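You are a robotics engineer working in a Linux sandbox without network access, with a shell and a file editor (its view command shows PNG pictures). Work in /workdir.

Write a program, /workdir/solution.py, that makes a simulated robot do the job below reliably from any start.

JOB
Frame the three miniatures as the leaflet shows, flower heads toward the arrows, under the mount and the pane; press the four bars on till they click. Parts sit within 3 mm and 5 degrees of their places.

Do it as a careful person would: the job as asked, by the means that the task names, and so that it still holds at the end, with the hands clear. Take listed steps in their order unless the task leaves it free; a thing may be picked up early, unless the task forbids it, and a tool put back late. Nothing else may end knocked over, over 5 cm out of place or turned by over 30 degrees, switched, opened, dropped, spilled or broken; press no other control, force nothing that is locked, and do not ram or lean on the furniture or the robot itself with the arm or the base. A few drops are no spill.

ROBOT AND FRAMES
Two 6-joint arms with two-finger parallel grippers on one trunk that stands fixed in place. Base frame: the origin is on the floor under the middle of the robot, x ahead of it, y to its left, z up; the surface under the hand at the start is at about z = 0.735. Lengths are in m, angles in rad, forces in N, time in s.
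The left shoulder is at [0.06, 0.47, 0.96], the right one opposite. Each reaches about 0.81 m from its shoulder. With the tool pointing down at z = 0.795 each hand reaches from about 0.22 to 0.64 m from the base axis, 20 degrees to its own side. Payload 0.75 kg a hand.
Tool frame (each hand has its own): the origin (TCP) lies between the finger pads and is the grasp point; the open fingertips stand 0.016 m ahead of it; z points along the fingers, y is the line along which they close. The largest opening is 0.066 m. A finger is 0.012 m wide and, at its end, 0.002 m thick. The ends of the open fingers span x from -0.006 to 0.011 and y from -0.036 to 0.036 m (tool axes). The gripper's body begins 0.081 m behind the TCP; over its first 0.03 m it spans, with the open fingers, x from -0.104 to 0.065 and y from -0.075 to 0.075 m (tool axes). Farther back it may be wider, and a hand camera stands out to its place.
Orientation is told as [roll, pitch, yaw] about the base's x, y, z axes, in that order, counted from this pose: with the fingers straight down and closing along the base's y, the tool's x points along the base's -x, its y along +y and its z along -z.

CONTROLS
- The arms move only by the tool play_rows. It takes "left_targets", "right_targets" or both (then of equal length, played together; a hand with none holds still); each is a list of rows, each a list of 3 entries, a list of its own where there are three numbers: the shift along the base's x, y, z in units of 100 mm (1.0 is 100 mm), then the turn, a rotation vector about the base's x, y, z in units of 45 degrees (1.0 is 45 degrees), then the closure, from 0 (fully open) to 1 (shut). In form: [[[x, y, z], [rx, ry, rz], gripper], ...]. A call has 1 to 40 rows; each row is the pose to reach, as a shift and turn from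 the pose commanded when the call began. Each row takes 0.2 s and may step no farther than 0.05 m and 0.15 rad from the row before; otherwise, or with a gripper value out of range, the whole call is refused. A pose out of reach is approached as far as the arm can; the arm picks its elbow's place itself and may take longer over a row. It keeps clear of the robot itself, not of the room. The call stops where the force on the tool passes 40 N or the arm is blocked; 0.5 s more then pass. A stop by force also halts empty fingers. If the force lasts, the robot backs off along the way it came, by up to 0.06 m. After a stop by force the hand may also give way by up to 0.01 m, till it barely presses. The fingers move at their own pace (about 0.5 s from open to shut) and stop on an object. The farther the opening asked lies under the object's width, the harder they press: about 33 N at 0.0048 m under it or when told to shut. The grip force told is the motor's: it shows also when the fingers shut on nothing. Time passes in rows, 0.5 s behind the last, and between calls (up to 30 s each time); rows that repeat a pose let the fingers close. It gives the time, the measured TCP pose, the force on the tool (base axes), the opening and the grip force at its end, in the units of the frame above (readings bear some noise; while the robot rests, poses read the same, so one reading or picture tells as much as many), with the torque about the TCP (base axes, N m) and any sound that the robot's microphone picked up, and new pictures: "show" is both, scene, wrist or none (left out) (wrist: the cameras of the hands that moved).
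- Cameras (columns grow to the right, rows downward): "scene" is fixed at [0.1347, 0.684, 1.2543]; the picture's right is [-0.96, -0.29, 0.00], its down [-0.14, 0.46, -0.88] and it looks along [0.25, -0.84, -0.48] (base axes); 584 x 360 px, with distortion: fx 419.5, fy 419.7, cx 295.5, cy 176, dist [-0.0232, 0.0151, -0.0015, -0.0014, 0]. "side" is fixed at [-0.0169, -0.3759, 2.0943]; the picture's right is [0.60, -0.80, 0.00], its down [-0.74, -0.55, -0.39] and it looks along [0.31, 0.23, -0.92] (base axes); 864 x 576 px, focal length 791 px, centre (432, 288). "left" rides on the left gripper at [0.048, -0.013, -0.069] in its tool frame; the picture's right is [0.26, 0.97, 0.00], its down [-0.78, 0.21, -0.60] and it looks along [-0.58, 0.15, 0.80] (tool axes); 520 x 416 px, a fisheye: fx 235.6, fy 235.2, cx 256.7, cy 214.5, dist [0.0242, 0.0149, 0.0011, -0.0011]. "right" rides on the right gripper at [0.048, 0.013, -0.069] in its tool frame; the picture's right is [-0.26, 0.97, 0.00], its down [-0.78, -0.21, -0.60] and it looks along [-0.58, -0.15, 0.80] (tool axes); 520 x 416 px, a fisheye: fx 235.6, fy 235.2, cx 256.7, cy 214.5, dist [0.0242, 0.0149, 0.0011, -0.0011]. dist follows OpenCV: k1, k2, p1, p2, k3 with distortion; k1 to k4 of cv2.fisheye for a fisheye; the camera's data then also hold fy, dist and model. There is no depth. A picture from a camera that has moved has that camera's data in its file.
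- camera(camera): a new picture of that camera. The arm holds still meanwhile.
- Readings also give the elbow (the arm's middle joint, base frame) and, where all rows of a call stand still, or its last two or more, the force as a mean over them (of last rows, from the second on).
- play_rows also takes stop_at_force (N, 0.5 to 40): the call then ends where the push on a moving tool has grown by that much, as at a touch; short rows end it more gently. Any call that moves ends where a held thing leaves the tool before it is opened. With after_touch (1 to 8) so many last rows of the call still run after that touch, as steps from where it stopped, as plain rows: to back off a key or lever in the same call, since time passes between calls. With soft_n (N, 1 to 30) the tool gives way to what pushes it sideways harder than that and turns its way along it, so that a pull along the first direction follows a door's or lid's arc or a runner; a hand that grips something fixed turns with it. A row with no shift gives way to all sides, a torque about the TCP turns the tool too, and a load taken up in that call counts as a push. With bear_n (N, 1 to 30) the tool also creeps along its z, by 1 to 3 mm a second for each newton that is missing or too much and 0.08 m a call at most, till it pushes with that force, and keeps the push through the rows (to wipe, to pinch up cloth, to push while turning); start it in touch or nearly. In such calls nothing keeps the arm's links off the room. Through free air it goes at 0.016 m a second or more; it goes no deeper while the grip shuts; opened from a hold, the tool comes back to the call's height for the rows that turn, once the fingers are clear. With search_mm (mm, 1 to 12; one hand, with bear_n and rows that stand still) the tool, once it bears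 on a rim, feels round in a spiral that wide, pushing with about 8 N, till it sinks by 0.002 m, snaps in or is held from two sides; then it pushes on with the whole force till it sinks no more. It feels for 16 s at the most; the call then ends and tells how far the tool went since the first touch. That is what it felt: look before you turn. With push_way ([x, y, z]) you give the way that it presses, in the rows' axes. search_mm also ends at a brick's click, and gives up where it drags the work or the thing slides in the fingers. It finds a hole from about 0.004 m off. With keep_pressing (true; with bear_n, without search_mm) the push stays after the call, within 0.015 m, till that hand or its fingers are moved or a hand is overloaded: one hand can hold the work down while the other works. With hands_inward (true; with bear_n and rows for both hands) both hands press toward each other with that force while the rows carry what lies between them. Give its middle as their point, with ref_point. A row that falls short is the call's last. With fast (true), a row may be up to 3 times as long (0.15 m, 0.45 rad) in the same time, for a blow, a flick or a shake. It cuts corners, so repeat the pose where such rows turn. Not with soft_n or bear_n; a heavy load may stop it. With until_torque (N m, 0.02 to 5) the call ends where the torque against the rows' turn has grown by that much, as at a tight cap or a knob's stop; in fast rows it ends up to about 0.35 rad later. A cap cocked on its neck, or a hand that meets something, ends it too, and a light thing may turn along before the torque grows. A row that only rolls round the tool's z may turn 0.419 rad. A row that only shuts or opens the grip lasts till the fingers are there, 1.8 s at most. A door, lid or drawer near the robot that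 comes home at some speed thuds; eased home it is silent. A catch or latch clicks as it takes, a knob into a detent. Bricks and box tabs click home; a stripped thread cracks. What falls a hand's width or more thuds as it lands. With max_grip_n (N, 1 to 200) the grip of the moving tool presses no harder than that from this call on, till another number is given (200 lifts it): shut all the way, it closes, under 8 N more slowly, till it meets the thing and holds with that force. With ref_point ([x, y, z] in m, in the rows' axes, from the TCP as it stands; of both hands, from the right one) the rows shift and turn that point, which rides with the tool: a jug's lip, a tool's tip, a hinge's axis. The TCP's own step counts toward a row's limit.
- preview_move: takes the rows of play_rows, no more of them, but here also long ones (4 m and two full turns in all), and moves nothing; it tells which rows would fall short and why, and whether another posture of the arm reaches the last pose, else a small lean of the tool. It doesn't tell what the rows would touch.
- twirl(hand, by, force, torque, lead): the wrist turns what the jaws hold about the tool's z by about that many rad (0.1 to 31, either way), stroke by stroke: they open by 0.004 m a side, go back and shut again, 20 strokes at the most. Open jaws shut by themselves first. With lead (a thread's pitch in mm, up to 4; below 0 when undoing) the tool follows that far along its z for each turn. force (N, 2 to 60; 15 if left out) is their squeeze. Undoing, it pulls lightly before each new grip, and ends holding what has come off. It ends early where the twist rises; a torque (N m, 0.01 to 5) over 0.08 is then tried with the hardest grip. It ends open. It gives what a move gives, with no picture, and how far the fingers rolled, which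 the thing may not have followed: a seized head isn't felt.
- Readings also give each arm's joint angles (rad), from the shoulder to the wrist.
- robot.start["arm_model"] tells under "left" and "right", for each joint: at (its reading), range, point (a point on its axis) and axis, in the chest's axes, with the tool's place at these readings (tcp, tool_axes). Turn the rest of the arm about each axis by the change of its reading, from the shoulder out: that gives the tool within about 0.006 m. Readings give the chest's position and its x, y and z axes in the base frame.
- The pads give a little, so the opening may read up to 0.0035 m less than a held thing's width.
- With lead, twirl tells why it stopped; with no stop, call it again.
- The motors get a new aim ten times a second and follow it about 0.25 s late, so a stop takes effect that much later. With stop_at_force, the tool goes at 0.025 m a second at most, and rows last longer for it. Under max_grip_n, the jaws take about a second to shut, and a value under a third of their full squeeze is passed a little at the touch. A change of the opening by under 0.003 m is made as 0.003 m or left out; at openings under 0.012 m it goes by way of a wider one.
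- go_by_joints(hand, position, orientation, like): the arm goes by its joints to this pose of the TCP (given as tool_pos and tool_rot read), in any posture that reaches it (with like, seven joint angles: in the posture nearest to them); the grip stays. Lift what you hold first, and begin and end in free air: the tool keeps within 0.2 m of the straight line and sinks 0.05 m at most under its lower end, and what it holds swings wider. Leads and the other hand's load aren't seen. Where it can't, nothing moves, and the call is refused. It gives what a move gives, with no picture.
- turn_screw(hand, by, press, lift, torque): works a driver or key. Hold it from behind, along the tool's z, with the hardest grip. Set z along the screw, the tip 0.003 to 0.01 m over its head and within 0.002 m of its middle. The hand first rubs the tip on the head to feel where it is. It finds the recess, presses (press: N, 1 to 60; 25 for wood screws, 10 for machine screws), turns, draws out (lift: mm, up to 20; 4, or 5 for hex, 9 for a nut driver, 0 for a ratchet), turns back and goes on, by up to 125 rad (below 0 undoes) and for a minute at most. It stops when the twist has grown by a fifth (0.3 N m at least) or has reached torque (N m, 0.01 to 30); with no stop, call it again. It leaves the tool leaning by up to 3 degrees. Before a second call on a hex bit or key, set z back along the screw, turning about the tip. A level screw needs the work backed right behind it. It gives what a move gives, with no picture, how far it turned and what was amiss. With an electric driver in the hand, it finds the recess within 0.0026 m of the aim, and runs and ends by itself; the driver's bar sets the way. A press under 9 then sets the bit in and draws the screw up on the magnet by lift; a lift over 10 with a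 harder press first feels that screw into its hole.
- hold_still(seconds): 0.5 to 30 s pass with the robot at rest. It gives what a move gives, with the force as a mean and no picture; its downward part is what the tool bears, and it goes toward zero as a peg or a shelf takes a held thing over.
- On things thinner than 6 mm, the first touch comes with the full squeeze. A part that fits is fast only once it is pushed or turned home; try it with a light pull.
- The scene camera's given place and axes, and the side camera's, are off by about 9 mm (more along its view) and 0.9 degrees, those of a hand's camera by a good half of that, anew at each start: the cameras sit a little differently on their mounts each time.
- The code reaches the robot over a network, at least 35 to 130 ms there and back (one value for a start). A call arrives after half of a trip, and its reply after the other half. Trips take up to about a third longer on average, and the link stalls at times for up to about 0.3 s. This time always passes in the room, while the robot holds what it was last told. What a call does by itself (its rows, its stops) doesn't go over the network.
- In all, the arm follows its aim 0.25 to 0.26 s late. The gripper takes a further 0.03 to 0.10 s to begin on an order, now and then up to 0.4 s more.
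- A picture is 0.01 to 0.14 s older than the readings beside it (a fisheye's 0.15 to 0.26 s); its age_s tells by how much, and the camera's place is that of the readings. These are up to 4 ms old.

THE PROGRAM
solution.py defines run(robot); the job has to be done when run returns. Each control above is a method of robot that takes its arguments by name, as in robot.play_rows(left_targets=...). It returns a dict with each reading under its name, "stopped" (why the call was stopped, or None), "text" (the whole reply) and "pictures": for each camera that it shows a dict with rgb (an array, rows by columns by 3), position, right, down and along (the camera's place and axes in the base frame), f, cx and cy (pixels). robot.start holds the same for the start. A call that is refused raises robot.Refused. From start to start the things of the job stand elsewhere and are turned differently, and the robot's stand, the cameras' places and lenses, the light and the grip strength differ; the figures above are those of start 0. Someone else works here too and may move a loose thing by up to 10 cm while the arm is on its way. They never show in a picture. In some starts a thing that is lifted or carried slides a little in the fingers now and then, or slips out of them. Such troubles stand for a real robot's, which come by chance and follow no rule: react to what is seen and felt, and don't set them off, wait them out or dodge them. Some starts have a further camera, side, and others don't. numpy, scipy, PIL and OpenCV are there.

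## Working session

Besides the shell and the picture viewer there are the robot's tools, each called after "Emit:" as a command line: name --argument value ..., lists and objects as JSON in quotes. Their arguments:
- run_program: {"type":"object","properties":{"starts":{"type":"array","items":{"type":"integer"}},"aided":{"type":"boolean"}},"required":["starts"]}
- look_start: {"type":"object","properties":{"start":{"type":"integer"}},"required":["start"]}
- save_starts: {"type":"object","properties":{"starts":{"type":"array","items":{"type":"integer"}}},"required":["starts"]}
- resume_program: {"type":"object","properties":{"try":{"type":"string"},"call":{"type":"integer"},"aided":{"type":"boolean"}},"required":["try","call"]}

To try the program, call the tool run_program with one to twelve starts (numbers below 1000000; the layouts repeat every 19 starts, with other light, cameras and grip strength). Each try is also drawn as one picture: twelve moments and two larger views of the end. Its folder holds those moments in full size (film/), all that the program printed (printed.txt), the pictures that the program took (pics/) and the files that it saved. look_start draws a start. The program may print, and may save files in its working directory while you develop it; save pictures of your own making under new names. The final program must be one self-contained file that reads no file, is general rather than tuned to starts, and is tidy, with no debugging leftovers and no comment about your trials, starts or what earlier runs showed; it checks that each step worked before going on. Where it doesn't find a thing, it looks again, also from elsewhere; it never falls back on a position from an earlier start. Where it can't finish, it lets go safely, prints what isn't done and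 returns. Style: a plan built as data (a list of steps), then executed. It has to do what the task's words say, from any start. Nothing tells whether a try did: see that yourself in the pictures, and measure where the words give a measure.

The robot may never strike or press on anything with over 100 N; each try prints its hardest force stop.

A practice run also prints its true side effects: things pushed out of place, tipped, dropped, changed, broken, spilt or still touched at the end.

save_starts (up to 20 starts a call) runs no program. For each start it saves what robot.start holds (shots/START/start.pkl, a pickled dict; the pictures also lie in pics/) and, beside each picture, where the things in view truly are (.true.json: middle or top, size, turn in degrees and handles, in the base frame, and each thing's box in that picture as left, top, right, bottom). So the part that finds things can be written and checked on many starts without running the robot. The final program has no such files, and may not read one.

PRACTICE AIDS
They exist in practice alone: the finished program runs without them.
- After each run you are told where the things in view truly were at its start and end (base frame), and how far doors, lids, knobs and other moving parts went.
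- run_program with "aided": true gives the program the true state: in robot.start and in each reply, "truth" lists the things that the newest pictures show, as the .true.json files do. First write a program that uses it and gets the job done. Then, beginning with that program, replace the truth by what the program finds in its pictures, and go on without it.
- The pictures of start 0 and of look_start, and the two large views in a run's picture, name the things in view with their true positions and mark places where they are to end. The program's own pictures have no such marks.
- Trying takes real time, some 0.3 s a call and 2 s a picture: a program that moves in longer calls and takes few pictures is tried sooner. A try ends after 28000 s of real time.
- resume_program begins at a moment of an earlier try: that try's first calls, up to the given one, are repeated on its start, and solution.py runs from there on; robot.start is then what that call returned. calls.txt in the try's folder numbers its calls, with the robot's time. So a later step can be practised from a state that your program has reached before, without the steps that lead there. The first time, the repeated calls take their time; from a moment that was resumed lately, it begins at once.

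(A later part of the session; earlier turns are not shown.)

```bash
cd /workdir; cat src/h_plan.py; cat src/g_move.py
```

```text
# ---------------------------------------------------------------- choosing hands, grips and resting places

LEG_COST = 10.0
TOUCH_OPENING = 4 * MM


class Trouble(Exception):
    """Something did not go as meant; the step may be tried again."""


@dataclass
class Leg:
    """One carry of a part: by which hand, in which grip, and to which pose on which thing."""
    hand: Hand
    grip: np.ndarray
    support: Thing
    place: np.ndarray

    def target(self):
        return self.support.now() @ self.place

    def over(self, part, height):
        """The tool's pose that holds the part so high above its target."""
        return raised(self.target(), height) @ inv(part.pose)

    def slid(self, part):
        """Whether the held part has left this grip."""
        slide = six_of(pose(-FINGERTIPS) @ part.pose @ self.grip @ pose(FINGERTIPS))
        return norm(slide[:3]) > 2.5 * MM or norm(slide[3:]) > 5 * DEG

    def check_grip(self, part):
        if self.slid(part):
            raise Trouble(f"the {part.name} slid in the jaws")


def strain(hand, wrists):
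    """A cost for how far the arm has to stretch; endless beyond its reach."""
    reach = norm(wrists - hand.chain.shoulder, axis=-1)
    return np.where(reach > LONGEST_REACH, np.inf, (np.maximum(reach - 0.52, 0) / 0.03) ** 2)


def hindrance(tools, opening, things):
    """A cost for how near the gripper comes to the things; endless where it would run into them.

    The fingertips, whose height is watched closely, may come a little nearer to what is beneath them.
    """
    fingers, body = gripper_points(opening)
    grace = np.outer(np.interp(FINGERTIPS[2] - fingers[:, 2], (3 * MM, 9 * MM), (2 * MM, 0.5 * MM)), Z_AXIS)
    by_fingers = distances(carry_all(tools, fingers) + grace, things).min(-1)
    by_body = distances(carry_all(tools, body), things).min(-1)
    cost = np.interp(by_fingers / MM, (-3, 0, 0.8, 2, 3), (170, 14, 4, 1, 0))
    cost += (np.maximum(20 * MM - by_body, 0) / (6 * MM)) ** 2
    return np.where((by_fingers < -3 * MM) | (by_body < 8 * MM), np.inf, cost)


def mistrust(hand, tools):
    """A cost for poses like those where this hand was in trouble."""
    cost = np.zeros(len(tools))
    for tool in hand.shunned:
        near = (abs(tools[:, :2, 3] - tool[:2, 3]) < (0.03, 0.1)).all(1)
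        cost += 6 * near * np.exp(-(norm(tools[:, :3, :3] - tool[:3, :3], axis=(1, 2)) / 0.25) ** 2)
    return cost


def free_places(scene, kit, part, margin=6 * MM, uneven=0):
    """The places on a board, or on the table between the things, that have room for a part."""
    others, cell = scene.besides(part, kit.table, kit.trunk), 5 * MM
    grid = lattice(np.arange(0.1, 0.8, cell), np.arange(-0.7, 0.7, cell), [TABLE])[:, :, 0]
    level = np.where(distances(grid + 3 * MM * Z_AXIS, others) < 2 * MM, 6 * MM, 0)
    level[(distances(grid + 14 * MM * Z_AXIS, others) < 7 * MM) | (scene.inside(grid) < cell)] = np.nan
    places = np.array([flat(x, y, TABLE, yaw) for x, y, yaw in itertools.product(
        np.arange(0.26, 0.6, 0.02), np.arange(-0.5, 0.51, 0.02), np.arange(8) * np.pi / 4)])
    footprint = lattice(*(np.linspace(-half, half, int(half / cell) + 2) for half in part.shape.size[:2] + margin), [0])
    cells = np.rint((carry_all(places, footprint.reshape(-1, 3)) - grid[0, 0]) / cell).astype(int)
    heights = level[cells[..., 0], cells[..., 1]]
    return [(kit.table, inv(kit.table.now()) @ raised(place, height.max()))
            for place, height in zip(places, heights) if np.ptp(height) <= uneven]


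def resting_places(scene, kit, part):
    """Where a part can be put down and taken anew: on the free stands and, but for a sheet, on level places."""
    others = [other for other in kit.parts if other in scene.besides(part)]
    boards = [board for board in kit.boards if board in scene.things and len(board.shape.boxes) > 1]
    stands = [(board, stand) for board, stand in itertools.product(boards, part.stands)
              if distances(carry(board.now() @ stand, part.shape.points), others).min() > 4 * MM]
    return stands if isinstance(part, Sheet) else stands + free_places(scene, kit, part)


def come_to_rest(shape, at, things):
    """The pose in which a stiff sheet lies on some level things, about in a given place and turn."""
    level = flat(*at[:2, 3], TABLE, yaw_of(at))
    ground = lattice(*(np.linspace(-half, half, int(half / (2 * MM))) for half in shape.size[:2]), [0.0]).reshape(-1, 3)
    for thing in things:
        local, boxes = carry(inv(thing.now()) @ level, ground * (1, 1, 0))[:, None], thing.shape.boxes
        over = ((local > boxes[:, 0]) & (local < boxes[:, 1]))[..., :2].all(2)
        ground[:, 2] = np.maximum(ground[:, 2], ((boxes[:, 1] - local)[..., 2] * over).max(1))
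    planes = ConvexHull(np.vstack([ground, -0.01 * Z_AXIS])).equations
    plane = max(planes[planes[:, 2] > 0.5], key=lambda plane: plane[3] / plane[2])
    return level @ pose(-plane[3] / plane[2] * Z_AXIS, turn(np.cross(Z_AXIS, plane[:3])))


def likeliest_rest(pane, sights, spot, things):
    """The pose of the pane, lying on the things about a spot, that agrees best with some pictures, and how well."""
    steps, yaws, rests = lattice(*[np.arange(-2, 3)] * 3).reshape(-1, 3), np.arange(-180, 0, 2.5) * DEG, []
    for (view, camera), height in itertools.product(sights, (11 * MM, 26 * MM)):
        for at in view.scan(pane.shape, camera, flat(0, 0, TABLE + height), yaws, spot - 0.14, spot + 0.14, 4):
            for size in (3, 2, 1.2, 0.6):
                moves = np.array([flat(u * MM, v * MM, 0, yaw * 0.7 * DEG) for u, v, yaw in size * steps])
                poses = come_to_rest(pane.shape, at, things) @ moves
                shares = np.mean([each.tinting(pane.shape, inv(eye) @ poses) for each, eye in sights], 0)
                at = poses[shares.argmax()]
            rests.append((at, shares.max()))
    return max(rests, key=lambda rest: rest[1], default=(None, 0))


def cheapest_chain(cost, awkward, final):
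    """The cheapest chain of up to three legs from place 0 to a final place, given a cost for each place and hold.

    Gives its cost and its legs as (from, hold, to).
    """
    to_go, choices = np.where(final, 0, np.inf), []
    for _ in range(3):
        onward = cost + to_go[:, None]
        totals = cost + onward.min(0) + awkward + LEG_COST
        choices.append((totals.argmin(1), onward.argmin(0)))
        to_go = np.where(final, 0, totals.min(1))
    place, chain = 0, []
    for holds, ends in reversed(choices):
        if not final[place]:
            chain.append((place, holds[place], ends[holds[place]]))
            place = chain[-1][2]
    return to_go[0], chain


def effort(hands, tools, opening, things):
    """For each hand, a cost for taking each of the tool's poses."""
    by_hand = [strain(hand, hand.chain.wrist(tools)) + mistrust(hand, tools) for hand in hands]
    return hindrance(tools, opening, things) + by_hand


def route(scene, part, goals, rests=()):
    """The cost and the first leg of the easiest way to one of the goals, by way of resting places if need be."""
    places, hands, others = [(part, np.eye(4)), *goals, *rests], scene.hands, scene.besides(part)
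    poses = np.array([support.now() @ place for support, place in places])
    final = np.isin(np.arange(len(places)), 1 + np.arange(len(goals)))
    grips, awkward = leaning_grips(part.holds())
    held = part.holder in hands
    if held:
        grips, awkward = np.vstack([grips, [inv(part.pose)]]), np.r_[awkward, 3]
    cost = np.stack([strain(hand, carry_all(poses, hand.chain.wrist(grips))) for hand in hands], 1)
    if held:
        cost[0], rolls = np.inf, np.zeros(cost.shape[1:])
        cost[0, hands.index(part.holder), -1] = -3
    else:
        rolled = np.array([effort(hands, poses[0] @ part.rolled(grips, roll), part.opening, others)
                           + (roll / (4 * DEG)) ** 2 for roll in part.rolls])
        cost[0], rolls = rolled.min(0), np.take(part.rolls, rolled.argmin(0))
        cost[0] += part.astray * (grips[:, 0, 3] / (12 * MM)) ** 2
    weighed, tried = {0}, {(0, side, len(grips) - 1) for side in (0, 1) if held}

    def grip_at(place, side, grip):
        return part.rolled(grips[grip], rolls[side, grip] * (place == 0))

    while True:
        total, chain = cheapest_chain(cost.reshape(len(places), -1), np.tile(awkward, len(hands)), final)
        if np.isinf(total):
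            return total, None
        stops = [(place, *divmod(hold, len(grips))) for start, hold, end in chain for place in (start, end)]
        unweighed = {stop[0] for stop in stops} - weighed
        if unweighed:
            for place in unweighed:
                cost[place] = effort(hands, poses[place] @ grips, part.opening, others)
            weighed |= unweighed
        elif tried.issuperset(stops):
            return total, Leg(hands[stops[0][1]], grip_at(*stops[0]), *places[stops[1][0]])
        else:
            for stop in set(stops) - tried:
                if not hands[stop[1]].can_take(poses[stop[0]] @ grip_at(*stop), part.opening):
                    cost[stop] = np.inf
            tried.update(stops)


def tipped(upset, grip):
    """The lowest pose over a level place from which a part in this grip falls over, and how far it drops from there."""
    fingers, body = gripper_points(upset.opening)
    options = []
    for vector in upset.tips:
        tip = pose(axes=turn(vector)) @ pose(-upset.shape.hull.mean(0))
        lowest = carry(tip, upset.shape.hull)[:, 2].min()
        lift = max(MM - lowest, 3 * MM - carry(tip @ grip, fingers)[:, 2].min(),
                   13 * MM - carry(tip @ grip, body)[:, 2].min())
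        options.append((raised(tip, lift), lift + lowest))
    return min(options, key=lambda option: option[1])


def tipping_pose(scene, kit, upset):
    """Where the hand that holds a part best lets it fall over: low, with room, and where it can be taken up again."""
    hand, grip, lifts = upset.holder, inv(upset.pose), np.array([0, 10, 20, 30]) * MM
    tool, tools, costs = tipped(upset, grip)[0] @ grip, [], []
    for margin, uneven, cost in ((30 * MM, 0, 0), (16 * MM, 0, 3), (16 * MM, 7 * MM, 6), (6 * MM, 7 * MM, 12)):
        for support, place in free_places(scene, kit, upset, margin, uneven):
            at = support.now() @ place
            far = min(strain(each, at[:3, 3] + 0.2 * Z_AXIS).clip(0, 8) for each in scene.hands)
            near_edge = (max(0.12 - scene.inside(at[:3, 3]), 0) / 0.02) ** 2
            tools += [raised(at @ tool, lift) for lift in lifts]
            costs += [cost + far + near_edge + (lift / (8 * MM)) ** 2 for lift in lifts]
    tools = np.reshape(tools, (-1, 4, 4))
    choices = by_ease([hand], [tools, raised(tools, 0.05)], upset.opening, scene.besides(upset), costs)
    for _, column in itertools.islice(choices, 200):
        if flight(hand, raised(tools[column], 0.01)):
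            return tools[column]
    raise Trouble(f"there is no place to turn the {upset.name} over")


def touching(point, axes):
    """The tool's pose with the lowest edge of its shut fingertips at a point."""
    return pose(point - axes @ (FINGERTIPS + X_AXIS * np.clip(-40 * MM * axes[2, 0], -5 * MM, 5 * MM)), axes)


def by_ease(hands, tools, opening, things, awkward):
    """The hands that can take all poses of a column of the tool's poses, each with that column, the easiest first."""
    cost = np.max([effort(hands, row, opening, things) for row in tools], 0) + awkward
    for side, hand in enumerate(hands):
        away = tools[0] - hand.now()
        cost[side] += 0.3 * norm(away[:, :3, :3], axis=(1, 2)) + 3 * norm(away[:, :3, 3], axis=1)
    for side, column in zip(*np.unravel_index(np.argsort(cost, None), cost.shape)):
        if cost[side, column] < np.inf and all(hands[side].can_take(row[column], opening) for row in tools):
            yield hands[side], column


def easiest(*choice):
    for hand, column in by_ease(*choice):
        return hand, column
    raise Trouble("no hand gets there")


def toucher(scene, points):
    """The hand, and the tool's axes, that suit best to push down on some points with the shut fingertips."""
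    turns = np.array(list(itertools.product(np.arange(12) * 30 * DEG, LEANS[LEANS >= 0])))
    axes = np.array([leaning_down(*angles) for angles in turns])
    tools = np.array([[raised(touching(point, each), 5 * MM) for each in axes] for point in points])
    hand, column = easiest(scene.hands, tools, TOUCH_OPENING, scene.things, (turns[:, 1] / (12 * DEG)) ** 2)
    return hand, axes[column]
# ---------------------------------------------------------------- paths

CRUISE = TABLE + 0.07
LONGEST_REACH = 0.587
BULGES = (0, -0.04, 0.04, -0.09, 0.09, -0.15)


def distances(points, things, farthest=0.03):
    """How far each point lies from the nearest of the things, up to a limit."""
    least = np.full(points.shape[:-1], farthest)
    for thing in things:
        local = carry(inv(thing.now()), points)
        near = ((local > thing.shape.hull[0] - farthest) & (local < thing.shape.hull[-1] + farthest)).all(-1)
        least[near] = np.minimum(least[near], thing.shape.distance(local[near]))
    return least


def joint_path(hand, tools, angles):
    path = [angles]
    for tool in tools:
        path.append(hand.angles_for(tool, path[-1]))
    return path[1:]


def line(start, goal, step=0.02):
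    way = gap(start, goal)
    count = max(2, int(max(norm(way[:3]) / step, norm(way[3:]) / 0.12)) + 1)
    return [moved(start, way * k / count) for k in range(1, count + 1)]


def arc(chain, start, goal, bulge, long_way):
    """Poses along an arc round the shoulder that bulges along x, with the hand spinning the short or the long way."""
    ends = []
    for tool in (start, goal):
        wrist = chain.wrist(tool) - chain.shoulder
        ends.append(np.array([np.hypot(*wrist[:2]), np.arctan2(wrist[1], wrist[0]), wrist[2], heading(tool)]))
    leans = [turn(-Z_AXIS * heading(tool)) @ tool[:3, :3] for tool in (start, goal)]
    lean = turn_of(leans[1] @ leans[0].T)
    way = ends[1] - ends[0]
    way[3] = wrapped(way[3]) - long_way * np.copysign(2 * np.pi, wrapped(way[3]))
    length = norm(way[:3] * [1, 0.6, 1]) + 3 * abs(bulge)
    count = int(max(length / 0.04, np.hypot(way[3], norm(lean)) / 0.13)) + 2
    tools = []
    for share in np.arange(1, count + 1) / count:
        radius, bearing, height, yaw = ends[0] + share * way
        axes = turn(Z_AXIS * yaw) @ turn(lean * share) @ leans[0]
        ahead = radius * np.cos(bearing) + bulge * np.sin(np.pi * share) ** 0.6
        wrist = chain.shoulder + [ahead, radius * np.sin(bearing), height]
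        tools.append(pose(wrist + chain.hand_length * axes[:, 2], axes))
    return np.array(tools)


def swing(hand, start, goal):
    """Poses along the way on which all joints turn evenly."""
    chain = hand.chain
    first, last = chain.inverse(start, hand.arm.angles), chain.inverse(goal, chain.posture(goal))
    count = int(norm(last - first) / 0.08) + 3
    return np.array([chain.forward(angles)[0] for angles in np.linspace(first, last, count)[1:]])


def flight(hand, goal):
    """The joint path up, over and down to a pose that keeps clear of the things, and a load over the table.

    None if there is none.
    """
    start, bulk, obstacles = hand.now(), hand.bulk(), hand.scene.besides(hand.load())
    over = [raised(tool, max(0, CRUISE - carry(tool, bulk)[:, 2].min())) for tool in (start, goal)]
    rise = line(start, over[0]) if over[0][2, 3] > start[2, 3] + 2 * MM else []
    fall = line(over[1], goal) if over[1][2, 3] > goal[2, 3] + 2 * MM else []
    arcs = [(0, arc(hand.chain, *over, *way)) for way in itertools.product(BULGES, (False, True))]
    options = []
    for cost, tools in (*arcs, (100, swing(hand, *over))):
        room = distances(carry_all(tools, bulk), obstacles).min(1)
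        if hand.load():
            inside = hand.scene.inside((tools @ hand.load().pose)[:, :3, 3])
            cost += (np.maximum(0.04 - inside, 0) ** 2).sum() / 0.025 ** 2
        reach = norm(hand.chain.wrist(tools) - hand.chain.shoulder, axis=1)
        if room.min() > min(0.004, room[0] - MM, room[-1] - MM) and reach.max() < LONGEST_REACH + 0.012:
            options.append((cost + len(tools) + (np.maximum(0.025 - room, 0) ** 2).sum() / 0.005 ** 2, tools))
    for _, tools in sorted(options, key=lambda option: option[0]):
        path = joint_path(hand, [*rise, *tools, *fall], hand.arm.angles)
        if all(hand.chain.room(angles) > 0 for angles in path[len(rise):]):
            return path
    return None
```

```bash
cd /workdir; cat src/e_scene.py
```

```text
# ---------------------------------------------------------------- what is known about the scene

TABLE = 0.735
TRUNK = trunk_shape()


@dataclass(eq=False)
class Thing:
    """A thing and its pose: in the base frame, or in the frame of the hand or thing that holds it.

    `rest` is its pose when it lies over the base's origin, `slack` how far its height and tilts may differ
    from that, and `turns` the yaws to look for, with a `sketch` in place of its shape if it has one. To be known
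    in a picture, the share `whole` of its edges has to be in sight, and the share `sure` of these has to be
    found. To be followed, `enough` have to be.
    """
    name: str
    shape: Shape
    rest: np.ndarray = None
    slack: tuple = (0.3, 0.1, 0.1)
    turns: tuple = (-180, 0)
    whole: float = 0.8
    sure: float = 0.6
    enough: float = 0.55
    least: float = 3.0
    sketch: Shape = None
    pose: np.ndarray = None
    holder: object = None
    slot: slice = None
    lost_at: np.ndarray = None
    losses: int = 0
    seated: bool = False
    upsets = ()

    def now(self):
        return self.holder.now() @ self.pose if self.holder else self.pose

    def error_rates(self):
        return np.eye(6)

    @property
    def framed(self):
        return isinstance(self.holder, Thing) and not self.holder.shape.plain

    @property
    def invisible(self):
        return not len(self.shape.points) or (self.shape.glassy and self.framed)

    @property
    def sought(self):
        """The shape that is looked for in pictures."""
        return self.shape

    def back_in_place(self):
        """Whether it lies where it was missed."""
        return self.lost_at is not None and norm(gap(self.lost_at, self.now())[:3]) < 8 * MM

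    def lying(self, shift_mm, yaw_deg):
        """The covariance of the pose of the thing, lying about a place and a yaw."""
        height, roll, pitch = self.slack
        return spread([shift_mm, shift_mm, height], [roll, pitch, yaw_deg], inv(pose(axes=self.rest[:3, :3])))

    def recognised(self, view, fit, sides):
        """The thing's pose in the camera if it is what its shape was fitted to, otherwise None."""
        past = [view.ends(self.shape, fit.pose, axis)[1] for axis in (X_AXIS, Y_AXIS)]
        needed = 0.45 if self.lost_at is not None and fit.share > 0.85 else 0.72
        alike = (sides[:4] > 0.55).sum() >= 3 if self.shape.plain or self.shape.glassy else sides[4] > needed
        return fit.pose if alike and np.max(past) < 1 else None

    def confirmed(self, view, fit):
        """Whether the fit to a close picture bears out that the thing lies where it is thought to."""
        return fit.crosswise > 0.5


class Scene:
    """A Kalman filter over the things' poses and over the errors of the arms' readings."""

    def __init__(self):
        self.doubt = np.zeros((0, 0))
        self.things, self.hands = [], []
        self.spanned = np.zeros((0, 3))

    def enrol(self, doubt):
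        self.doubt = block_diag(self.doubt, doubt)
        return slice(len(self.doubt) - len(doubt), len(self.doubt))

    def put(self, thing, at, doubt, holder=None):
        """Sets a thing's pose anew, whatever was known of it before."""
        if thing not in self.things:
            self.things.append(thing)
        thing.pose, thing.holder, thing.slot = at, holder, thing.slot or self.enrol(doubt)
        self.doubt[thing.slot] = self.doubt[:, thing.slot] = 0
        self.loosen(thing, doubt)

    def forget(self, thing):
        self.things = self.besides(thing)

    def loosen(self, thing, doubt):
        self.doubt[thing.slot, thing.slot] += doubt

    def sight(self, hand, thing):
        """A thing's pose in a hand's camera, and the rates of that pose with the filter's values."""
        rates = np.zeros((6, len(self.doubt)))
        at = thing.now()
        for body, sign in ((thing, 1), (hand, -1)):
            while body:
                rates[:, body.slot] += sign * adjoint(inv(at) @ body.now()) @ body.error_rates()
                body = body.holder
        return inv(hand.camera()) @ at, rates

    def knows(self, *things):
        return all(thing in self.things and (not isinstance(thing.holder, Thing) or self.knows(thing.holder))
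                   for thing in things)

    def located(self, *things):
        """Whether it is known where the things are, be it upright or fallen over."""
        return all(any(map(self.knows, (thing, *thing.upsets))) for thing in things)

    def inside(self, points):
        """How far points lie inside the area that the things span, which is all that is known of the table."""
        return np.minimum(points - self.spanned.min(0), self.spanned.max(0) - points)[..., :2].min(-1)

    def besides(self, *things):
        return [other for other in self.things if other not in things]

    def hiders(self, hand, thing):
        into = inv(hand.camera())
        return [(other.shape, into @ other.now()) for other in self.besides(thing)
                if not other.shape.glassy and other.shape.plain <= thing.shape.glassy]

    def match(self, hand, view, thing, extra=0, start=None):
        """Fits a thing to a picture. Gives the fit, and a function that takes it into the filter."""
        expected, rates = self.sight(hand, thing)
        doubt = rates @ self.doubt @ rates.T + spread(0.15, 0.1) + extra
        fit = view.fit(thing.sought, expected, doubt, self.hiders(hand, thing), thing.least, start)

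        def accept():
            self.loosen(thing, extra)
            gain = self.doubt @ rates.T @ inv(doubt)
            self.doubt -= gain @ (doubt - inv(inv(doubt) + fit.information)) @ gain.T
            self.doubt = (self.doubt + self.doubt.T) / 2
            self.correct(gain @ six_of(inv(expected) @ fit.pose))
        return fit, accept

    def correct(self, change):
        for thing in self.things:
            thing.pose = thing.pose @ motion(change[thing.slot])
        for hand in self.hands:
            hand.errors += change[hand.slot]
            self.doubt[hand.slot, hand.slot][:6, :6] += np.eye(6) * (0.04 * norm(change[hand.slot][:6])) ** 2

    def track(self, hand, view, thing, leeway=None):
        """Takes a picture of a thing into the filter, with some leeway if that fits better. Gives the fit, if any.

        The pictures of a held thing are all alike, so they count only where they show a change: for a short
        thing at both of its ends, since one of them alone is easily mistaken.
        """
        fit, accept = self.match(hand, view, thing)
        if leeway is not None:
            wide, accept_wide = self.match(hand, view, thing, leeway)
            if wide.merit > 1.13 * fit.merit + 1:
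                fit, accept = wide, accept_wide
        if fit.found < 10 or fit.share < thing.enough:
            return None
        if thing.holder is not hand:
            accept()
        elif fit.offset(self.sight(hand, thing)[0]) > 0.35 and (fit.crosswise > 0.7 or thing.shape.size[0] > 0.05):
            doubt = self.doubt[thing.slot, thing.slot].copy()
            accept()
            self.put(thing, thing.pose, doubt, hand)
        return fit

    def discover(self, hand, view, thing, low, high, masked, askew=False, frame=None):
        """Searches a picture for a thing on a part of the table, or on the frame. Tells whether it was found.

        A thing that lies askew may be higher than usual, and lean on something.
        """
        lean = spread([0, 0, 8], [*np.minimum(15, 0.8 / thing.shape.size[1::-1]), 0]) * askew
        camera, free, fits, thing.holder = hand.camera(), copy.copy(view), [], frame
        rest, into = (flat(0, 0, TABLE + 23 * MM), inv(frame.now())) if frame else (thing.rest, np.eye(4))
        for other in masked:
            apart = thing not in (other, other.holder)
            if apart and len(other.shape.points) and other.shape.plain <= thing.shape.plain:
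                hull = carry(inv(camera) @ other.now(), other.shape.hull)
                free.clear = free.clear & ~view.lens.covered(hull, 4 * other.shape.plain)
        yaws = np.arange(*np.array(thing.turns) * DEG, min(8 * DEG, 4.5 * MM / thing.shape.size[0]))
        for at in free.scan(thing.sketch or thing.sought, camera, rest, yaws, low, high):
            self.put(thing, into @ at, thing.lying(6, 4) + lean, frame)
            fit = self.match(hand, view, thing)[0]
            whole = free.shows(view.project(carry(fit.pose, thing.sought.points))).mean()
            if whole > thing.whole and fit.share > thing.sure:
                fits.append((fit, view.sides(thing.sought, fit.pose, self.hiders(hand, thing))))
        for fit, sides in sorted(fits, key=lambda pair: -pair[0].merit):
            at = thing.recognised(view, fit, sides)
            if at is not None:
                seen = camera @ at
                self.put(thing, into @ flat(*seen[:2, 3], 0, yaw_of(seen)) @ rest, thing.lying(100, 30) + lean, frame)
                self.match(hand, view, thing, start=at)[1]()
                return True
        self.forget(thing)
        return False


class Hand:
    """An arm with its camera, and where its tool truly is.

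    The errors of its readings are six joint offsets, a shift of the shoulder, and a small rest
    at the tool that changes as the arm moves.
    """
    REST = spread(0.6, 0.25)
    holder = None

    def __init__(self, robot, scene, side):
        self.robot, self.scene, self.side = robot, scene, side
        self.arm = Arm(robot, side)
        self.chain = self.arm.chain
        self.lens = Lens(robot.start["pictures"][side], self.arm.read)
        self.calibrated = self.lens.calibrate(robot.start["pictures"][side]["rgb"], self.arm.opening)
        self.errors = np.zeros(15)
        self.slot = scene.enrol(block_diag(np.diag((np.r_[20, 8, 8, 30, 35, 55, 3, 3, 3] * 1e-3) ** 2), self.REST))
        self.last_look, self.camera_gap, self.shunned = self.arm.read, np.zeros(3), []
        scene.hands.append(self)

    def now(self):
        tool = self.chain.forward(self.arm.angles + self.errors[:6])[0]
        return pose(self.errors[6:9]) @ tool @ motion(self.errors[9:])

    def camera(self):
        return self.now() @ self.lens.mount

    def error_rates(self):
        tool, rates = self.chain.forward(self.arm.angles + self.errors[:6])
        return np.hstack([np.kron(np.eye(2), tool[:3, :3].T) @ np.hstack([rates, np.eye(6, 3)]), np.eye(6)])

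    def angles_for(self, goal, near=None):
        near = self.arm.angles if near is None else near
        goal = pose(-self.errors[6:9]) @ goal @ inv(motion(self.errors[9:]))
        return self.chain.inverse(goal, near + self.errors[:6]) - self.errors[:6]

    def can_take(self, goal, opening):
        """Whether the tool can stand at this pose, with the joints clear of their stops and the hand of the trunk."""
        angles = self.angles_for(goal, self.chain.posture(goal))
        tool = pose(self.errors[6:9]) @ self.chain.forward(angles + self.errors[:6])[0]
        gripper = carry(self.chain.forward(angles)[0], np.vstack(gripper_points(opening)))
        return (norm(gap(tool, goal)[:3]) < 5 * MM and self.chain.room(angles) > 0.02 and angles[4] > 0.25
                and TRUNK.distance(gripper).min() > 6 * MM)

    def load(self):
        return next((thing for thing in self.scene.things if thing.holder is self), None)

    def bulk(self):
        """Points on the gripper and on what it holds, in the tool's frame."""
        load = self.load()
        return np.vstack([*gripper_points(FULL_OPENING), *([carry(load.pose, load.shape.hull)] if load else [])])

    def picture(self):
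        """Takes a picture: anew, and with new readings, if the arm seems to have crept since it was last read."""
        for _ in range(3):
            reply, last_gap = self.robot.camera(camera=self.side), self.camera_gap
            picture = reply["pictures"][self.side]
            self.arm.snaps += "snap" in reply["text"]
            self.camera_gap = gap(self.arm.read @ self.lens.nominal, camera_pose(picture))[:3]
            if norm(self.camera_gap - last_gap) < 0.5 * MM:
                break
            self.arm.take(self.robot.hold_still(seconds=0.5))
        return self.view_of(picture)

    def view_of(self, picture):
        step = gap(self.last_look, self.arm.read)
        kept = np.exp(-0.01 - norm(step[:3]) / 0.3 - norm(step[3:]) / 1.5)
        self.errors[9:] *= kept
        fade(self.scene.doubt, slice(self.slot.stop - 6, self.slot.stop), kept, self.REST)
        self.last_look = self.arm.read
        self.calibrated = self.calibrated or self.lens.calibrate(picture["rgb"], self.arm.opening)
        return View(self.lens, picture["rgb"], self.arm.opening)
```

```bash
cd /workdir; cat src/f_things.py; cat w/c1.py w/drop.py w/dbg.py
```

```text
# ---------------------------------------------------------------- the things of the job

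LEANS = np.arange(-20, 36, 5) * DEG
HALF_TURN = flat(0, 0, 0, np.pi)
PATIENCE, PATIENCE_AFTER_FALL = 8, 3


def opening_for(width):
    return min(width + 12 * MM, FULL_OPENING)


def leaning_grips(holds):
    """The tool's poses in a thing's frame, and how awkward each is.

    Each hold has an awkwardness, a yaw, an offset along the jaws and a height for the fingertips.
    """
    grips, costs = [], []
    for (cost, yaw, offset, tips), flip, lean in itertools.product(holds, (0, np.pi), LEANS):
        axes = leaning_down(yaw + flip, lean)
        place = carry(flat(0, 0, 0, yaw), [offset, 0, tips + 5 * MM * abs(np.sin(lean))])
        grips.append(pose(place - axes @ FINGERTIPS, axes))
        costs.append(cost + (lean / (20 * DEG if lean > 0 else 10 * DEG)) ** 2)
    return np.array(grips), np.array(costs)


class Leaflet(Thing):
    def hues(self, view, at):
        """For each window of the drawing from above, how much it shows of each flower's hue."""
        inks = [view.ink(at @ pose(window), 5 * MM)[1].mean(0) for window in DRAWN_WINDOWS]
        return np.array(inks) @ np.array(list(FLOWER_HUES.values())).T

    def recognised(self, view, fit, sides):
        index, likeness = view.likenesses(self.shape, fit.pose, ())
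        drawn = self.shape.outline @ DARK > 0
        found = (likeness[drawn[index]] > 0.7).sum() / drawn.sum()
        return fit.pose if fit.error < 0.36 and sides[2] > 0.5 and found > 0.7 else None


@dataclass(eq=False)
class Part(Thing):
    """A thing that goes into the frame.

    `seats` are its places there, `rims` the heights above them of what it has to slip past, and `proud` is how
    far above them it is let go. It is `seated` once it was seen there, and `fast` once it is in for good:
    from then on it counts as a piece of the frame, to which it adds the shape `inlaid`. `patience` counts down
    the attempts to take it up where it lies. While it lies `astray`, it is best taken by its middle.
    """
    inlaid: Shape = None
    seats: tuple = ()
    rims: tuple = ()
    proud: float = 0.0
    fast: bool = False
    astray: bool = False
    patience: int = PATIENCE
    stands = ()
    rolls = (0,)

    def holds(self):
        """Where the jaws may close on it."""
        raise NotImplementedError

    def confirmed(self, view, fit):
        return self.framed or max(view.ends(self.shape, fit.pose, X_AXIS)[1]) < 1

    def misfit(self, target):
        """How far its lower corners lie from a target's: the most sideways, the least and the most in height."""
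        offsets = carry(inv(target) @ self.now(), self.shape.corners) - self.shape.corners
        return np.abs(offsets[:, :2]).max(), offsets[:, 2].min(), offsets[:, 2].max()

    def held_too_deep(self):
        """Whether the fingertips reach so far below it that they would come down first."""
        return carry(inv(self.pose), FINGERTIPS)[2] < min(0, *(tips for *_, tips in self.holds())) - 2.5 * MM

    def corners_held(self):
        return carry(self.pose, self.shape.corners)

    def rolled(self, grips, roll):
        """Grips turned about the part's length, with the lower fingertip about as high as before."""
        return pose(Z_AXIS * abs(np.sin(roll)) * (self.opening / 2 - 4 * MM), turn(X_AXIS * roll)) @ grips

    @property
    def width(self):
        return 2 * self.shape.size[1]

    @property
    def opening(self):
        return opening_for(self.width)


class Miniature(Part):
    stands = MINIATURE_STANDS

    def holds(self):
        deep = [((offset / 8) ** 2, yaw, offset * MM, 1.2 * MM)
                for yaw in (0, np.pi / 2) for offset in (-6, -3, 0, 3, 6)]
        return deep + [(20, yaw, 0, 3.5 * MM) for yaw in (0, np.pi / 2)]

    def recognised(self, view, fit, sides):
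        """It is a white square with a flower's head of the right hue, size and place, which also tells its top.

        One that was lost may lie on another, where some of its sides don't show.
        """
        points, ink = view.ink(fit.pose @ pose(self.shape.size * Z_AXIS), 18 * MM)
        heads = {colour: np.maximum(ink @ hue - 0.6 * norm(ink, axis=1), 0) for colour, hue in FLOWER_HUES.items()}
        colour = max(heads, key=lambda colour: heads[colour].sum())
        outlined = (sides > 0.6).sum() >= (4 if self.lost_at is None else 2)
        if not outlined or not self.name.startswith(colour) or heads[colour].mean() < 0.006:
            return None
        middle = np.average(points, 0, heads[colour])
        radius = np.sqrt(np.average(norm(points - middle, axis=1) ** 2, 0, heads[colour]))
        upright = flat(0, 0, 0, np.round(np.arctan2(-middle[0], middle[1]) / (90 * DEG)) * 90 * DEG)
        flowered = norm(middle - carry(upright, FLOWER_HEAD)) < 3 * MM and abs(radius - FLOWER_RADII[colour]) < 2 * MM
        return fit.pose @ upright if flowered else None

    def confirmed(self, view, fit):
        if not view.shows(view.project(carry(fit.pose, 0.8 * self.shape.hull))).all():
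            return True
        at = self.recognised(view, fit, np.ones(5))
        return at is not None and np.allclose(at, fit.pose)


class Sheet(Part):
    stands = SHEET_STANDS

    @property
    def sought(self):
        return self.inlaid if self.inlaid and self.seated else self.shape

    def holds(self):
        """The fingertips reach below it, but so little that the pane is inside the rim when they meet the mount."""
        deep = [(abs(notch) / 40 + (offset / 8) ** 2, 0, (notch + offset) * MM, -(self.proud or 3 * MM))
                for notch in (-60, 0, 60) for offset in (-6, -3, 0, 3, 6)]
        return deep + [(12 + abs(notch) / 3, 0, notch * MM, 0) for notch in (-60, 0, 60)]


class Bar(Part):
    rolls = np.arange(-15, 16, 5) * DEG

    @property
    def sought(self):
        return self.inlaid if self.framed or isinstance(self.holder, Hand) else self.shape

    def holds(self):
        farthest = 0.7 * self.shape.size[0] - 12 * MM
        return [((offset / (0.6 * self.shape.size[0])) ** 2, 0, offset, 3 * MM)
                for offset in np.linspace(-farthest, farthest, 7)]

    def recognised(self, view, fit, sides):
        flanked = sides[2:4].min() > 0.25 and sides[2:4].max() > 0.85 and sides[4] > 0.78
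        return fit.pose if flanked and view.ends(self.sought, fit.pose, X_AXIS) == ([1, 1], [-1, -1]) else None

    def confirmed(self, view, fit):
        short_of, past = view.ends(self.shape, fit.pose, X_AXIS)
        return self.framed or min(short_of) >= 0 >= max(past)


@dataclass(eq=False)
class Upset(Part):
    """A part as it lies when it has fallen over.

    `tips` are the turns that take it past its balance, and `grasps` the holds from which they can be made.
    """
    patience: int = PATIENCE_AFTER_FALL
    original: Part = None
    tips: tuple = ()
    grasps: tuple = ()

    def holds(self):
        return self.grasps


class BlankMiniature(Upset):
    def recognised(self, view, fit, sides):
        side = np.linspace(-17 * MM, 17 * MM, 21)
        logs = view.surface(fit.pose, side, side, self.shape.size[2:])[1]
        blank = logs.std(0).max() < 0.04 and np.ptp(logs.mean(0)) < 0.3
        return fit.pose if blank and (sides > 0.6).sum() >= 4 else None

    def confirmed(self, view, fit):
        in_sight = view.shows(view.project(carry(fit.pose, self.shape.hull))).all()
        return not in_sight or self.recognised(view, fit, np.ones(5)) is not None


class FallenBar(Upset):
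    """A bar on its back, with the sockets up, or on its side, with the gilt strip toward +v."""
    rolls = Bar.rolls

    def marks(self, view, at, v, z):
        """What the middle line of a face shows: gilt, wood with both sockets, bare wood or none of these."""
        length = self.shape.size[0]
        points, logs = view.surface(at, np.arange(4 * MM - length, length - 4 * MM, MM), [v], [z])
        light, socket = logs.mean(1), 85 * MM if length > 0.1 else 15 * MM
        depth = np.median(light) - max(light[abs(points[:, 0] - u) < 5 * MM].min() for u in (-socket, socket))
        redder, yellower = np.median(-np.diff(logs), 0)
        return None if redder < 0.08 else "gilt" if yellower > 1.2 * redder else "sockets" if depth > 0.12 else "wood"

    def recognised(self, view, fit, sides):
        _, half, height = self.shape.size
        facing = np.sign(inv(fit.pose)[1, 3])
        top, wall = self.marks(view, fit.pose, 0, height), self.marks(view, fit.pose, facing * half, height / 2)
        marked = top == ("sockets" if 2 * half > height else "wood")
        goes_on = self.shape.size[0] < 0.1 and max(view.ends(self.shape, fit.pose, X_AXIS)[1]) > 0
        in_sight = view.shows(view.project(carry(fit.pose, self.shape.hull))).all()
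        if not marked or goes_on or sides[4] < 0.55 or not in_sight:
            return None
        return fit.pose if (wall == "gilt") == (facing > 0) else fit.pose @ HALF_TURN

    def confirmed(self, view, fit):
        return True


def upsets_of(part):
    """The ways in which a miniature or a bar may lie after a fall."""
    def upset(kind, shape, tips, grasps, **more):
        return kind(f"fallen {part.name}", shape, part.rest, part.slack,
                    original=part, tips=tips, grasps=grasps, **more)

    def either_way(degrees, *axes):
        return [way * degrees * DEG * axis for way in (-1, 1) for axis in axes]

    if isinstance(part, Miniature):
        grasps = [(0, yaw, offset, 1.2 * MM) for yaw in (0, np.pi / 2) for offset in (-12 * MM, 12 * MM)]
        return [upset(BlankMiniature, part.shape, either_way(108, X_AXIS, Y_AXIS), grasps, turns=part.turns, sure=0.7)]
    length = part.shape.size[0]
    fallen = partial(upset, FallenBar, sketch=fallen_bar_sketch(length / MM), whole=0.4, sure=0.5, enough=0.4)
    tips = either_way(84, X_AXIS) if length > 0.1 else either_way(118, Y_AXIS)
    return [fallen(fallen_bar_shape(length / MM, 10.2, 13.2), tips, [(0, 0, u * length, 3 * MM) for u in (-0.5, 0.5)]),
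            fallen(fallen_bar_shape(length / MM, 6.6, 20.4), [48 * DEG * X_AXIS],
                   [(abs(u), 0, u * length, 13 * MM) for u in (-0.3, 0, 0.3)])]


class Kit:
    """Everything that lies on the table."""

    def __init__(self):
        def lying(height):
            return flat(0, 0, TABLE + height * MM)

        def either_way(*seats):
            return tuple(seat @ flip for seat in seats for flip in (np.eye(4), HALF_TURN))

        self.table = Thing("table", table_shape(), lying(0))
        self.trunk = Thing("trunk", TRUNK, np.eye(4))
        self.room_wall = Thing("wall", room_wall_shape(), pose(0.15 * Y_AXIS))
        self.frame = Thing("frame", frame_shape(), lying(0), turns=(-150, -30), whole=0.7, sure=0.7, enough=0.65)
        self.leaflet = Leaflet("leaflet", leaflet_shape(), lying(1) @ pose(axes=turn(X_AXIS * 75.5 * DEG)), (1, 1, 0.2),
                               (-105, -75), whole=0.6, sure=0.7)
        self.boards = [Thing(f"{which} board", board_shape(), lying(0), whole=0.5, sure=0.8)
                       for which in ("one", "other")]
        self.miniatures = [Miniature(f"{colour} miniature", miniature_shape(), lying(7), (7, 3, 3), (-135, -45),
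                                     sure=0.6, inlaid=miniature_shape(True), rims=(5.6 * MM,))
                           for colour in FLOWER_HUES]
        self.mount = Sheet("mount", mount_shape(), lying(9), (7, 3, 2), sure=0.75, enough=0.5,
                           inlaid=mount_shape(True), seats=either_way(flat(0, 0, 19.8 * MM)), rims=(5.2 * MM,))
        self.pane = Sheet("pane", pane_shape(), lying(9), (7, 3, 2), sure=0.5, enough=0.5, least=1.0,
                          seats=either_way(flat(0, 0, 21.8 * MM)), rims=(3.2 * MM,), proud=2 * MM)
        long_seats = either_way(*(flat(0, v * MM, 25 * MM) for v in (37, -37)))
        short_seats = either_way(*(flat(u * MM, 0, 25 * MM, np.pi / 2) for u in (102, -102)))
        self.long_bars = [Bar(f"{which} long bar", bar_shape(112.4), lying(3), (4, 8, 2), enough=0.45, seats=long_seats,
                              inlaid=bar_shape(112.4, True), rims=(6 * MM,), proud=1.5 * MM)
                          for which in ("first", "second")]
        self.short_bars = [Bar(f"{which} short bar", bar_shape(26), lying(3), (4, 8, 8), whole=0.9, enough=0.45,
                               seats=short_seats, inlaid=bar_shape(26, True), rims=(12.6 * MM, 6 * MM), proud=1.5 * MM)
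                           for which in ("first", "second")]
        self.frame_sides = [
            Thing("side", fallen_bar_shape(half, 8, 25), pose=flat(way * u, way * v, 0, yaw), holder=self.frame)
            for half, u, v, yaw in ((113, 0, 39, 0), (48, 104, 0, np.pi / 2)) for way in (-MM, MM)]
        self.pictures_spot = None
        self.bars = self.long_bars + self.short_bars
        self.parts = [self.mount, *self.miniatures, *self.bars, self.pane]
        for part in self.miniatures + self.bars:
            part.upsets = upsets_of(part)
        self.upsets = [upset for part in self.parts for upset in part.upsets]

    def loose_parts(self):
        return [part for part in self.parts if not part.seated]
DROPS={'pane':3,'mount':0.6,'miniature':0.4}; SPAN={'pane':(0.3,1),'mount':(0.3,1),'miniature':(0.1,1)}; LAST='feel that the pane lies flat'
import zlib
PLAN=None
def _plan(robot):
    rng=np.random.default_rng(zlib.crc32(np.array(robot.start['left_tool_pos']).round(3).tobytes()+robot.start['pictures']['left']['rgb'][200,200:220].tobytes()))
    return rng
_fly=Worker.fly
def fly(self,hand,goal):
    p=hand.load()
    if p and DBG['phase']=='lay' and DBG['leg'].support is self.kit.frame:
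        key=p.name.split()[-1]; n=DROPS.get(p.name,DROPS.get(key,0)); done=DBG.setdefault('drops',{}).get(p.name,0)
        far=norm(gap(hand.now(),goal)[:2])>0.06
        if done<n and far and DBG['rng'].random()<n-done:
            DBG['drops'][p.name]=done+1; path=flight(hand,goal)
            if path:
                xy=np.array([hand.chain.forward(a)[0][:2,3] for a in path]); s=np.r_[0,np.cumsum(norm(np.diff(xy,axis=0),axis=1))]
                lo,hi=SPAN.get(key,(0.05,1)); want=max(s[-1]*DBG['rng'].uniform(lo,hi),0.01)
                DBG['drop']=int(min(np.searchsorted(s,want),len(path)-1)); print('#### DROP',p.name,'row',DBG['drop'],'of',len(path),'%.0f mm before the end'%((s[-1]-want)*1e3))
                builtins.print('forced drop:',p.name)
    try: _fly(self,hand,goal)
    finally: DBG['drop']=None
Worker.fly=fly
_ga=Spy.__getattr__
def ga(s,n):
    f=_ga(s,n)
    def g(**k):
        d=DBG.get('drop')
        if n=='play_rows' and d is not None:
            (name,rows),=k.items()
            if d>=len(rows): DBG['drop']=d-len(rows)
            else:
                DBG['drop']=None; rows=[[r[0],r[1],0.0 if i>=d else r[2]] for i,r in enumerate(rows)][:d+3]
                rep=dict(f(**{name:rows})); rep['stopped']='dropped'; return rep
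        rep=f(**k)
        if n=='camera':
            for t in rep.get('truth',()): DBG.setdefault('now',{})[t['name']]=t
        return rep
    return g
Spy.__getattr__=ga
_lr=likeliest_rest
def likeliest_rest(pane,sights,spot,things):
    at,s=_lr(pane,sights,spot,things); t=DBG.get('now',{}); W=DBG['W']; F=W.kit.frame.now()
    e=inv(F)@at; print('   TRACE share %.2f'%s,'in frame',e[:3,3]*1e3,'yaw %.1f tilt %.1f'%((yaw_of(e)/DEG+90)%180-90,np.arccos(e[2,2])/DEG),end='')
    tr=None
    if 'clear pane' in t:
        a,b=t['clear pane'],t['triple picture frame']; tr=inv(flat(*b['centre'][:2],TABLE,b['yaw']*DEG))@flat(*a['centre'],a['yaw']*DEG)
        print('  true',tr[:3,3]*1e3-[0,0,1],'yaw %.1f'%((yaw_of(tr)/DEG+90)%180-90),'tilt',a['tilt'],end='')
    print(); DBG['traces']=DBG.get('traces',0)+1
    pickle.dump(dict(sights=[(dict(vars(v.lens),all_rays=None,masks={}),v.rgb.astype(np.uint8),v.clear,eye) for v,eye in sights],spot=spot,things=[(x.name,x.now(),x.shape.boxes) for x in things],frame=F,true=tr,tilt=t.get('clear pane',{}).get('tilt')),open('T%02d.pkl'%DBG['traces'],'wb'))
    return at,s
_mp=make_plan
def make_plan(f):
    plan=_mp(f); DBG['rng']=_plan(f.hands[0].robot)
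    for s in plan:
        if s.name.startswith(('turn over','free what')): s.tries*=2
    return plan[:[s.name for s in plan].index(LAST)+1] if LAST else plan
import pickle,time,re,traceback
np.set_printoptions(suppress=True,precision=1,linewidth=220)
import builtins
_log=open('log.txt','w')
def print(*a,**k):
    k.pop('file',None); builtins.print(*a,file=_log,flush=True,**k)
    if len(a)==1 and isinstance(a[0],str) and re.match('[a-zA-Z]',a[0]): builtins.print(a[0][-900:])
def draw(v,items,s=2,gamma=.7):
    im=cv2.resize((255*(v.rgb[...,::-1].clip(0,255)/255)**gamma).astype(np.uint8),None,fx=s,fy=s,interpolation=cv2.INTER_CUBIC)
    for sh,at,hid in items:
        idx,px,n,c,w=v.edges(sh,at,hid)
        if not len(idx): continue
        o,st=v.steps(px,n,c,2,1.0); ok=((np.abs(o)<.7)&(st>0)).any(1)
        for p,k in zip(px,ok): cv2.circle(im,tuple(np.rint(((p+.5)*s-.5)*16).astype(int)),14,(0,255,0) if k else (0,0,255),-1,cv2.LINE_AA,4)
    return im
DBG=dict(n=0,fits=[],leg=None,part=None,phase='',t=0,calls=0,truth={},nudges=0)
nm=lambda t:''.join(w[:(1 if w in('first','second','one','other') else 5)] for w in t.name.split()[:2] if w!='miniature')
_match=Scene.match
def match(self,hand,view,thing,extra=0,start=None):
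    fit,acc=_match(self,hand,view,thing,extra,start); rec=[thing,fit,self.hiders(hand,thing),False,six_of(inv(self.sight(hand,thing)[0])@fit.pose),np.ndim(extra)>0]
    DBG['fits'].append(rec)
    def accept(): rec[3]=True; acc()
    return fit,accept
Scene.match=match
_look=Worker.look
def look(self,hand,*a):
    DBG['fits']=[]; view,fits=_look(self,hand,*a); DBG['n']+=1; n=DBG['n']
    recs=[r for r in DBG['fits'] if (fits[r[0]] is r[1] if r[0] in fits else not r[5])]
    s=' '.join('%s%s%s:%d/%.2f%s%s'%(nm(t),'' if ok else '=' if t in fits else '!','W'*wide,f.found,f.share,'x%.2f'%f.crosswise if f.crosswise<.8 and(t in a or t.holder is hand) else '','' if max(norm(e[:3])*1e3,norm(e[3:])/DEG)<1 else '(%.1fmm,%.1fd)'%(norm(e[:3])*1e3,norm(e[3:])/DEG)) for t,f,h,ok,e,wide in recs if t in a or t is DBG['part'] or t is self.kit.frame and f.found>6 or f.found>20 and (not ok or max(norm(e[:3])*1e3,norm(e[3:])/DEG)>2))
    print(' L%d t=%.0f c%d n%d %s'%(n,DBG['t'],DBG['calls'],DBG['nudges'],s),end=''); DBG['nudges']=0
    p,leg=DBG['part'],DBG['leg']
    if DBG['phase'] in('pick','lay','release'):
        if p.holder is hand: e=six_of(inv(leg.grip)@inv(p.pose)); print('\n     held',e[:3]*1e3,e[3:]/DEG,end='')
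        elif DBG['phase']=='pick': e=gap(p.now()@leg.grip,hand.now()); print('\n     tool',e[:3]*1e3,e[3:]/DEG,end='')
        if DBG['phase']!='pick': e=six_of(inv(leg.target())@p.now()); print('  part',e[:3]*1e3,e[3:]/DEG,'F',np.array(hand.arm.reply[hand.side+'_contact_force']),end='')
        print(' w %.1f'%(hand.arm.opening*1e3),end='')
    print()
    cv2.imwrite('L%03d.jpg'%n,draw(view,[(t.sought,f.pose,h) for t,f,h,ok,e,wide in recs]))
    pickle.dump(dict(lens=DBG['W'].hands[0].robot.start['pictures'][hand.side]|dict(rgb=None),seated={p.name:p.pose for p in self.kit.parts if p.fast},side=hand.side,camera=hand.camera(),tool=hand.now(),opening=hand.arm.opening,mount=hand.lens.mount,call=DBG['calls'],things={t.name:(t.now(),t.holder and getattr(t.holder,'name','hand')) for t in self.scene.things},rgb=cv2.imencode('.png',view.rgb.astype(np.uint8))[1]),open('L%03d.pkl'%n,'wb'))
    return view,fits
Worker.look=look
def wrap(name):
    f=getattr(Worker,name)
    def g(self,part,leg):
        DBG.update(part=part,leg=leg,phase=name)
        if name!='release': print('==',name,part.name,leg.hand.side,'grip',leg.grip[:3,3]*1e3,'lean %.0f roll %.0f'%(np.arcsin(leg.grip[2,0])/DEG,np.arcsin(leg.grip[2,1])/DEG),'on',leg.support.name,'from',part.now()[:3,3]*1e3,'to',leg.target()[:3,3]*1e3)
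        try: return f(self,leg.hand,part,leg.grip) if name=='pick' else f(self,part,leg)
        finally: DBG['phase']=''
    setattr(Worker,name,g)
for _n in('pick','lay','release'): wrap(_n)
_pick=Worker.pick
Worker.pick=lambda self,hand,part,grip:_pick(self,part,Leg(hand,grip,self.kit.table,inv(self.kit.table.now())@part.now()))
_touch=Worker.touch
def touch(self,hand,axes,thing,point):
    print('== touch',thing.name,point*1e3,hand.side,'lean %.0f'%(np.arccos(-axes[2,2])/DEG)); DBG['phase']='touch'; z=_touch(self,hand,axes,thing,point)
    print('   tips',carry(inv(thing.now())@hand.now(),FINGERTIPS)*1e3,'z %.2f'%(z*1e3),'F',hand.arm.reply[hand.side+'_contact_force']); DBG.update(phase='push',p0=hand.now(),hand=hand); return z
Worker.touch=touch
_lower=Worker.lower
def lower(self,*a): ok=_lower(self,*a); print('   ->lower',ok); return ok
Worker.lower=lower
_rub=Worker.rub
def rub(self,*a): print('   RUB',end=''); _rub(self,*a)
Worker.rub=rub
_lift=Worker.lift_off
def lift_off(self,hand): DBG['phase']=''; print(); _lift(self,hand)
Worker.lift_off=lift_off
_nudge=Worker.nudge
def nudge(self,hand,goal,*a,**k):
    DBG['nudges']+=1; _nudge(self,hand,goal,*a,**k)
    if DBG['phase']=='pick' and isinstance(DBG['part'],Sheet):
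        R=DBG['part'].now()[:3,:3].T; print('   ~ %.1f %.1f %.1f'%tuple(R@(carry(hand.now(),FINGERTIPS)-carry(goal,FINGERTIPS))*1e3),end='')
Worker.nudge=nudge
_disc=Scene.discover
def discover(self,hand,view,thing,*a,**k):
    ok=_disc(self,hand,view,thing,*a,**k)
    if ok: print('   found',thing.name,thing.now()[:3,3]*1e3,'%.0f'%(yaw_of(thing.now())/DEG),'tilt %.0f'%(np.arccos(thing.now()[2,2])/DEG))
    return ok
Scene.discover=discover
_hues=Leaflet.hues
def hues(self,view,at): h=_hues(self,view,at); print('   hues',(h*100).round(0).tolist()); return h
Leaflet.hues=hues
class Spy:
    def __init__(s,r): s.r=r; s.start=r.start; s.Refused=r.Refused
    def __getattr__(s,n):
        def f(**k):
            rep=getattr(s.r,n)(**k); DBG['calls']+=1; DBG['t']=rep.get('t',DBG['t'])
            for l in rep['text'].split('\n'):
                if re.search('heard|stopped|short by',l): print('   >> c%d'%DBG['calls'],l[:200])
            for t in rep.get('truth',()) if n=='camera' else ():
                key=t['name']; c=np.array(t['centre']); old=DBG['truth'].setdefault(key,[])
                if all(norm(c-o)>.006 for o in old):
                    held=DBG['part'] is not None and isinstance(DBG['part'].holder,Hand) and DBG['part'].name.split()[-2:][0] in key and DBG['part'] in DBG['W'].scene.things
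                    if len(old)>=1+('bar' in key and 'board' not in key) and not held: print('   TRUTH',key,c*1e3,t['yaw'],t['tilt'])
                    if not held: old.append(c)
            return rep
        return f
_take=Arm.take
def take(self,reply):
    _take(self,reply)
    if DBG['phase']=='push' and DBG['hand'].arm is self: print('  ',gap(DBG['p0'],DBG['hand'].now())[:3]*1e3,'%.0fN'%reply[self.side+'_contact_force'][2],end='')
Arm.take=take
_init=Worker.__init__
def init(self,robot): _init(self,robot); DBG['W']=self
Worker.__init__=init
_run=run
def run(robot):
    t0=time.time()
    try: _run(Spy(robot))
    except Exception: print(traceback.format_exc())
    print('robot time %.0f real %.0f cpu %.0f looks %d'%(DBG['t'],time.time()-t0,time.process_time(),DBG['n']))
_follow=Arm.follow
MOVES=[]
def follow(self,path,free=True):
    b,tr=self.angles,self.learnt.copy(); ok=_follow(self,path,free)
    MOVES.append(dict(side=self.side,call=DBG['calls'],n=len(path),free=free,before=b,prev=([b]+list(path))[-2],goal=path[-1],got=self.angles,cmd=self.chain.inverse(self.aim,self.angles),trail=tr,lead=self.trail(self.angles,np.zeros(6))[0],reach=norm(self.chain.wrist(self.read)-self.chain.shoulder),err=gap(self.chain.forward(path[-1])[0],self.read),ok=ok))
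    if len(MOVES)%5==0 or DBG['phase']=='pick': pickle.dump(MOVES,open('moves.pkl','wb'))
    return ok
Arm.follow=follow
_rake=Worker.rake
def rake(self,part):
    print('== rake',part.name,part.now()[:3,3]*1e3); _st=Worker.steer
    def steer(s,hand,goal,free=True):
        _st(s,hand,goal,free); print('  ',carry(hand.now(),FINGERTIPS)*1e3,np.array(hand.arm.reply[hand.side+'_contact_force']))
    Worker.steer=steer
    try: _rake(self,part)
    finally: Worker.steer=_st
Worker.rake=rake
```

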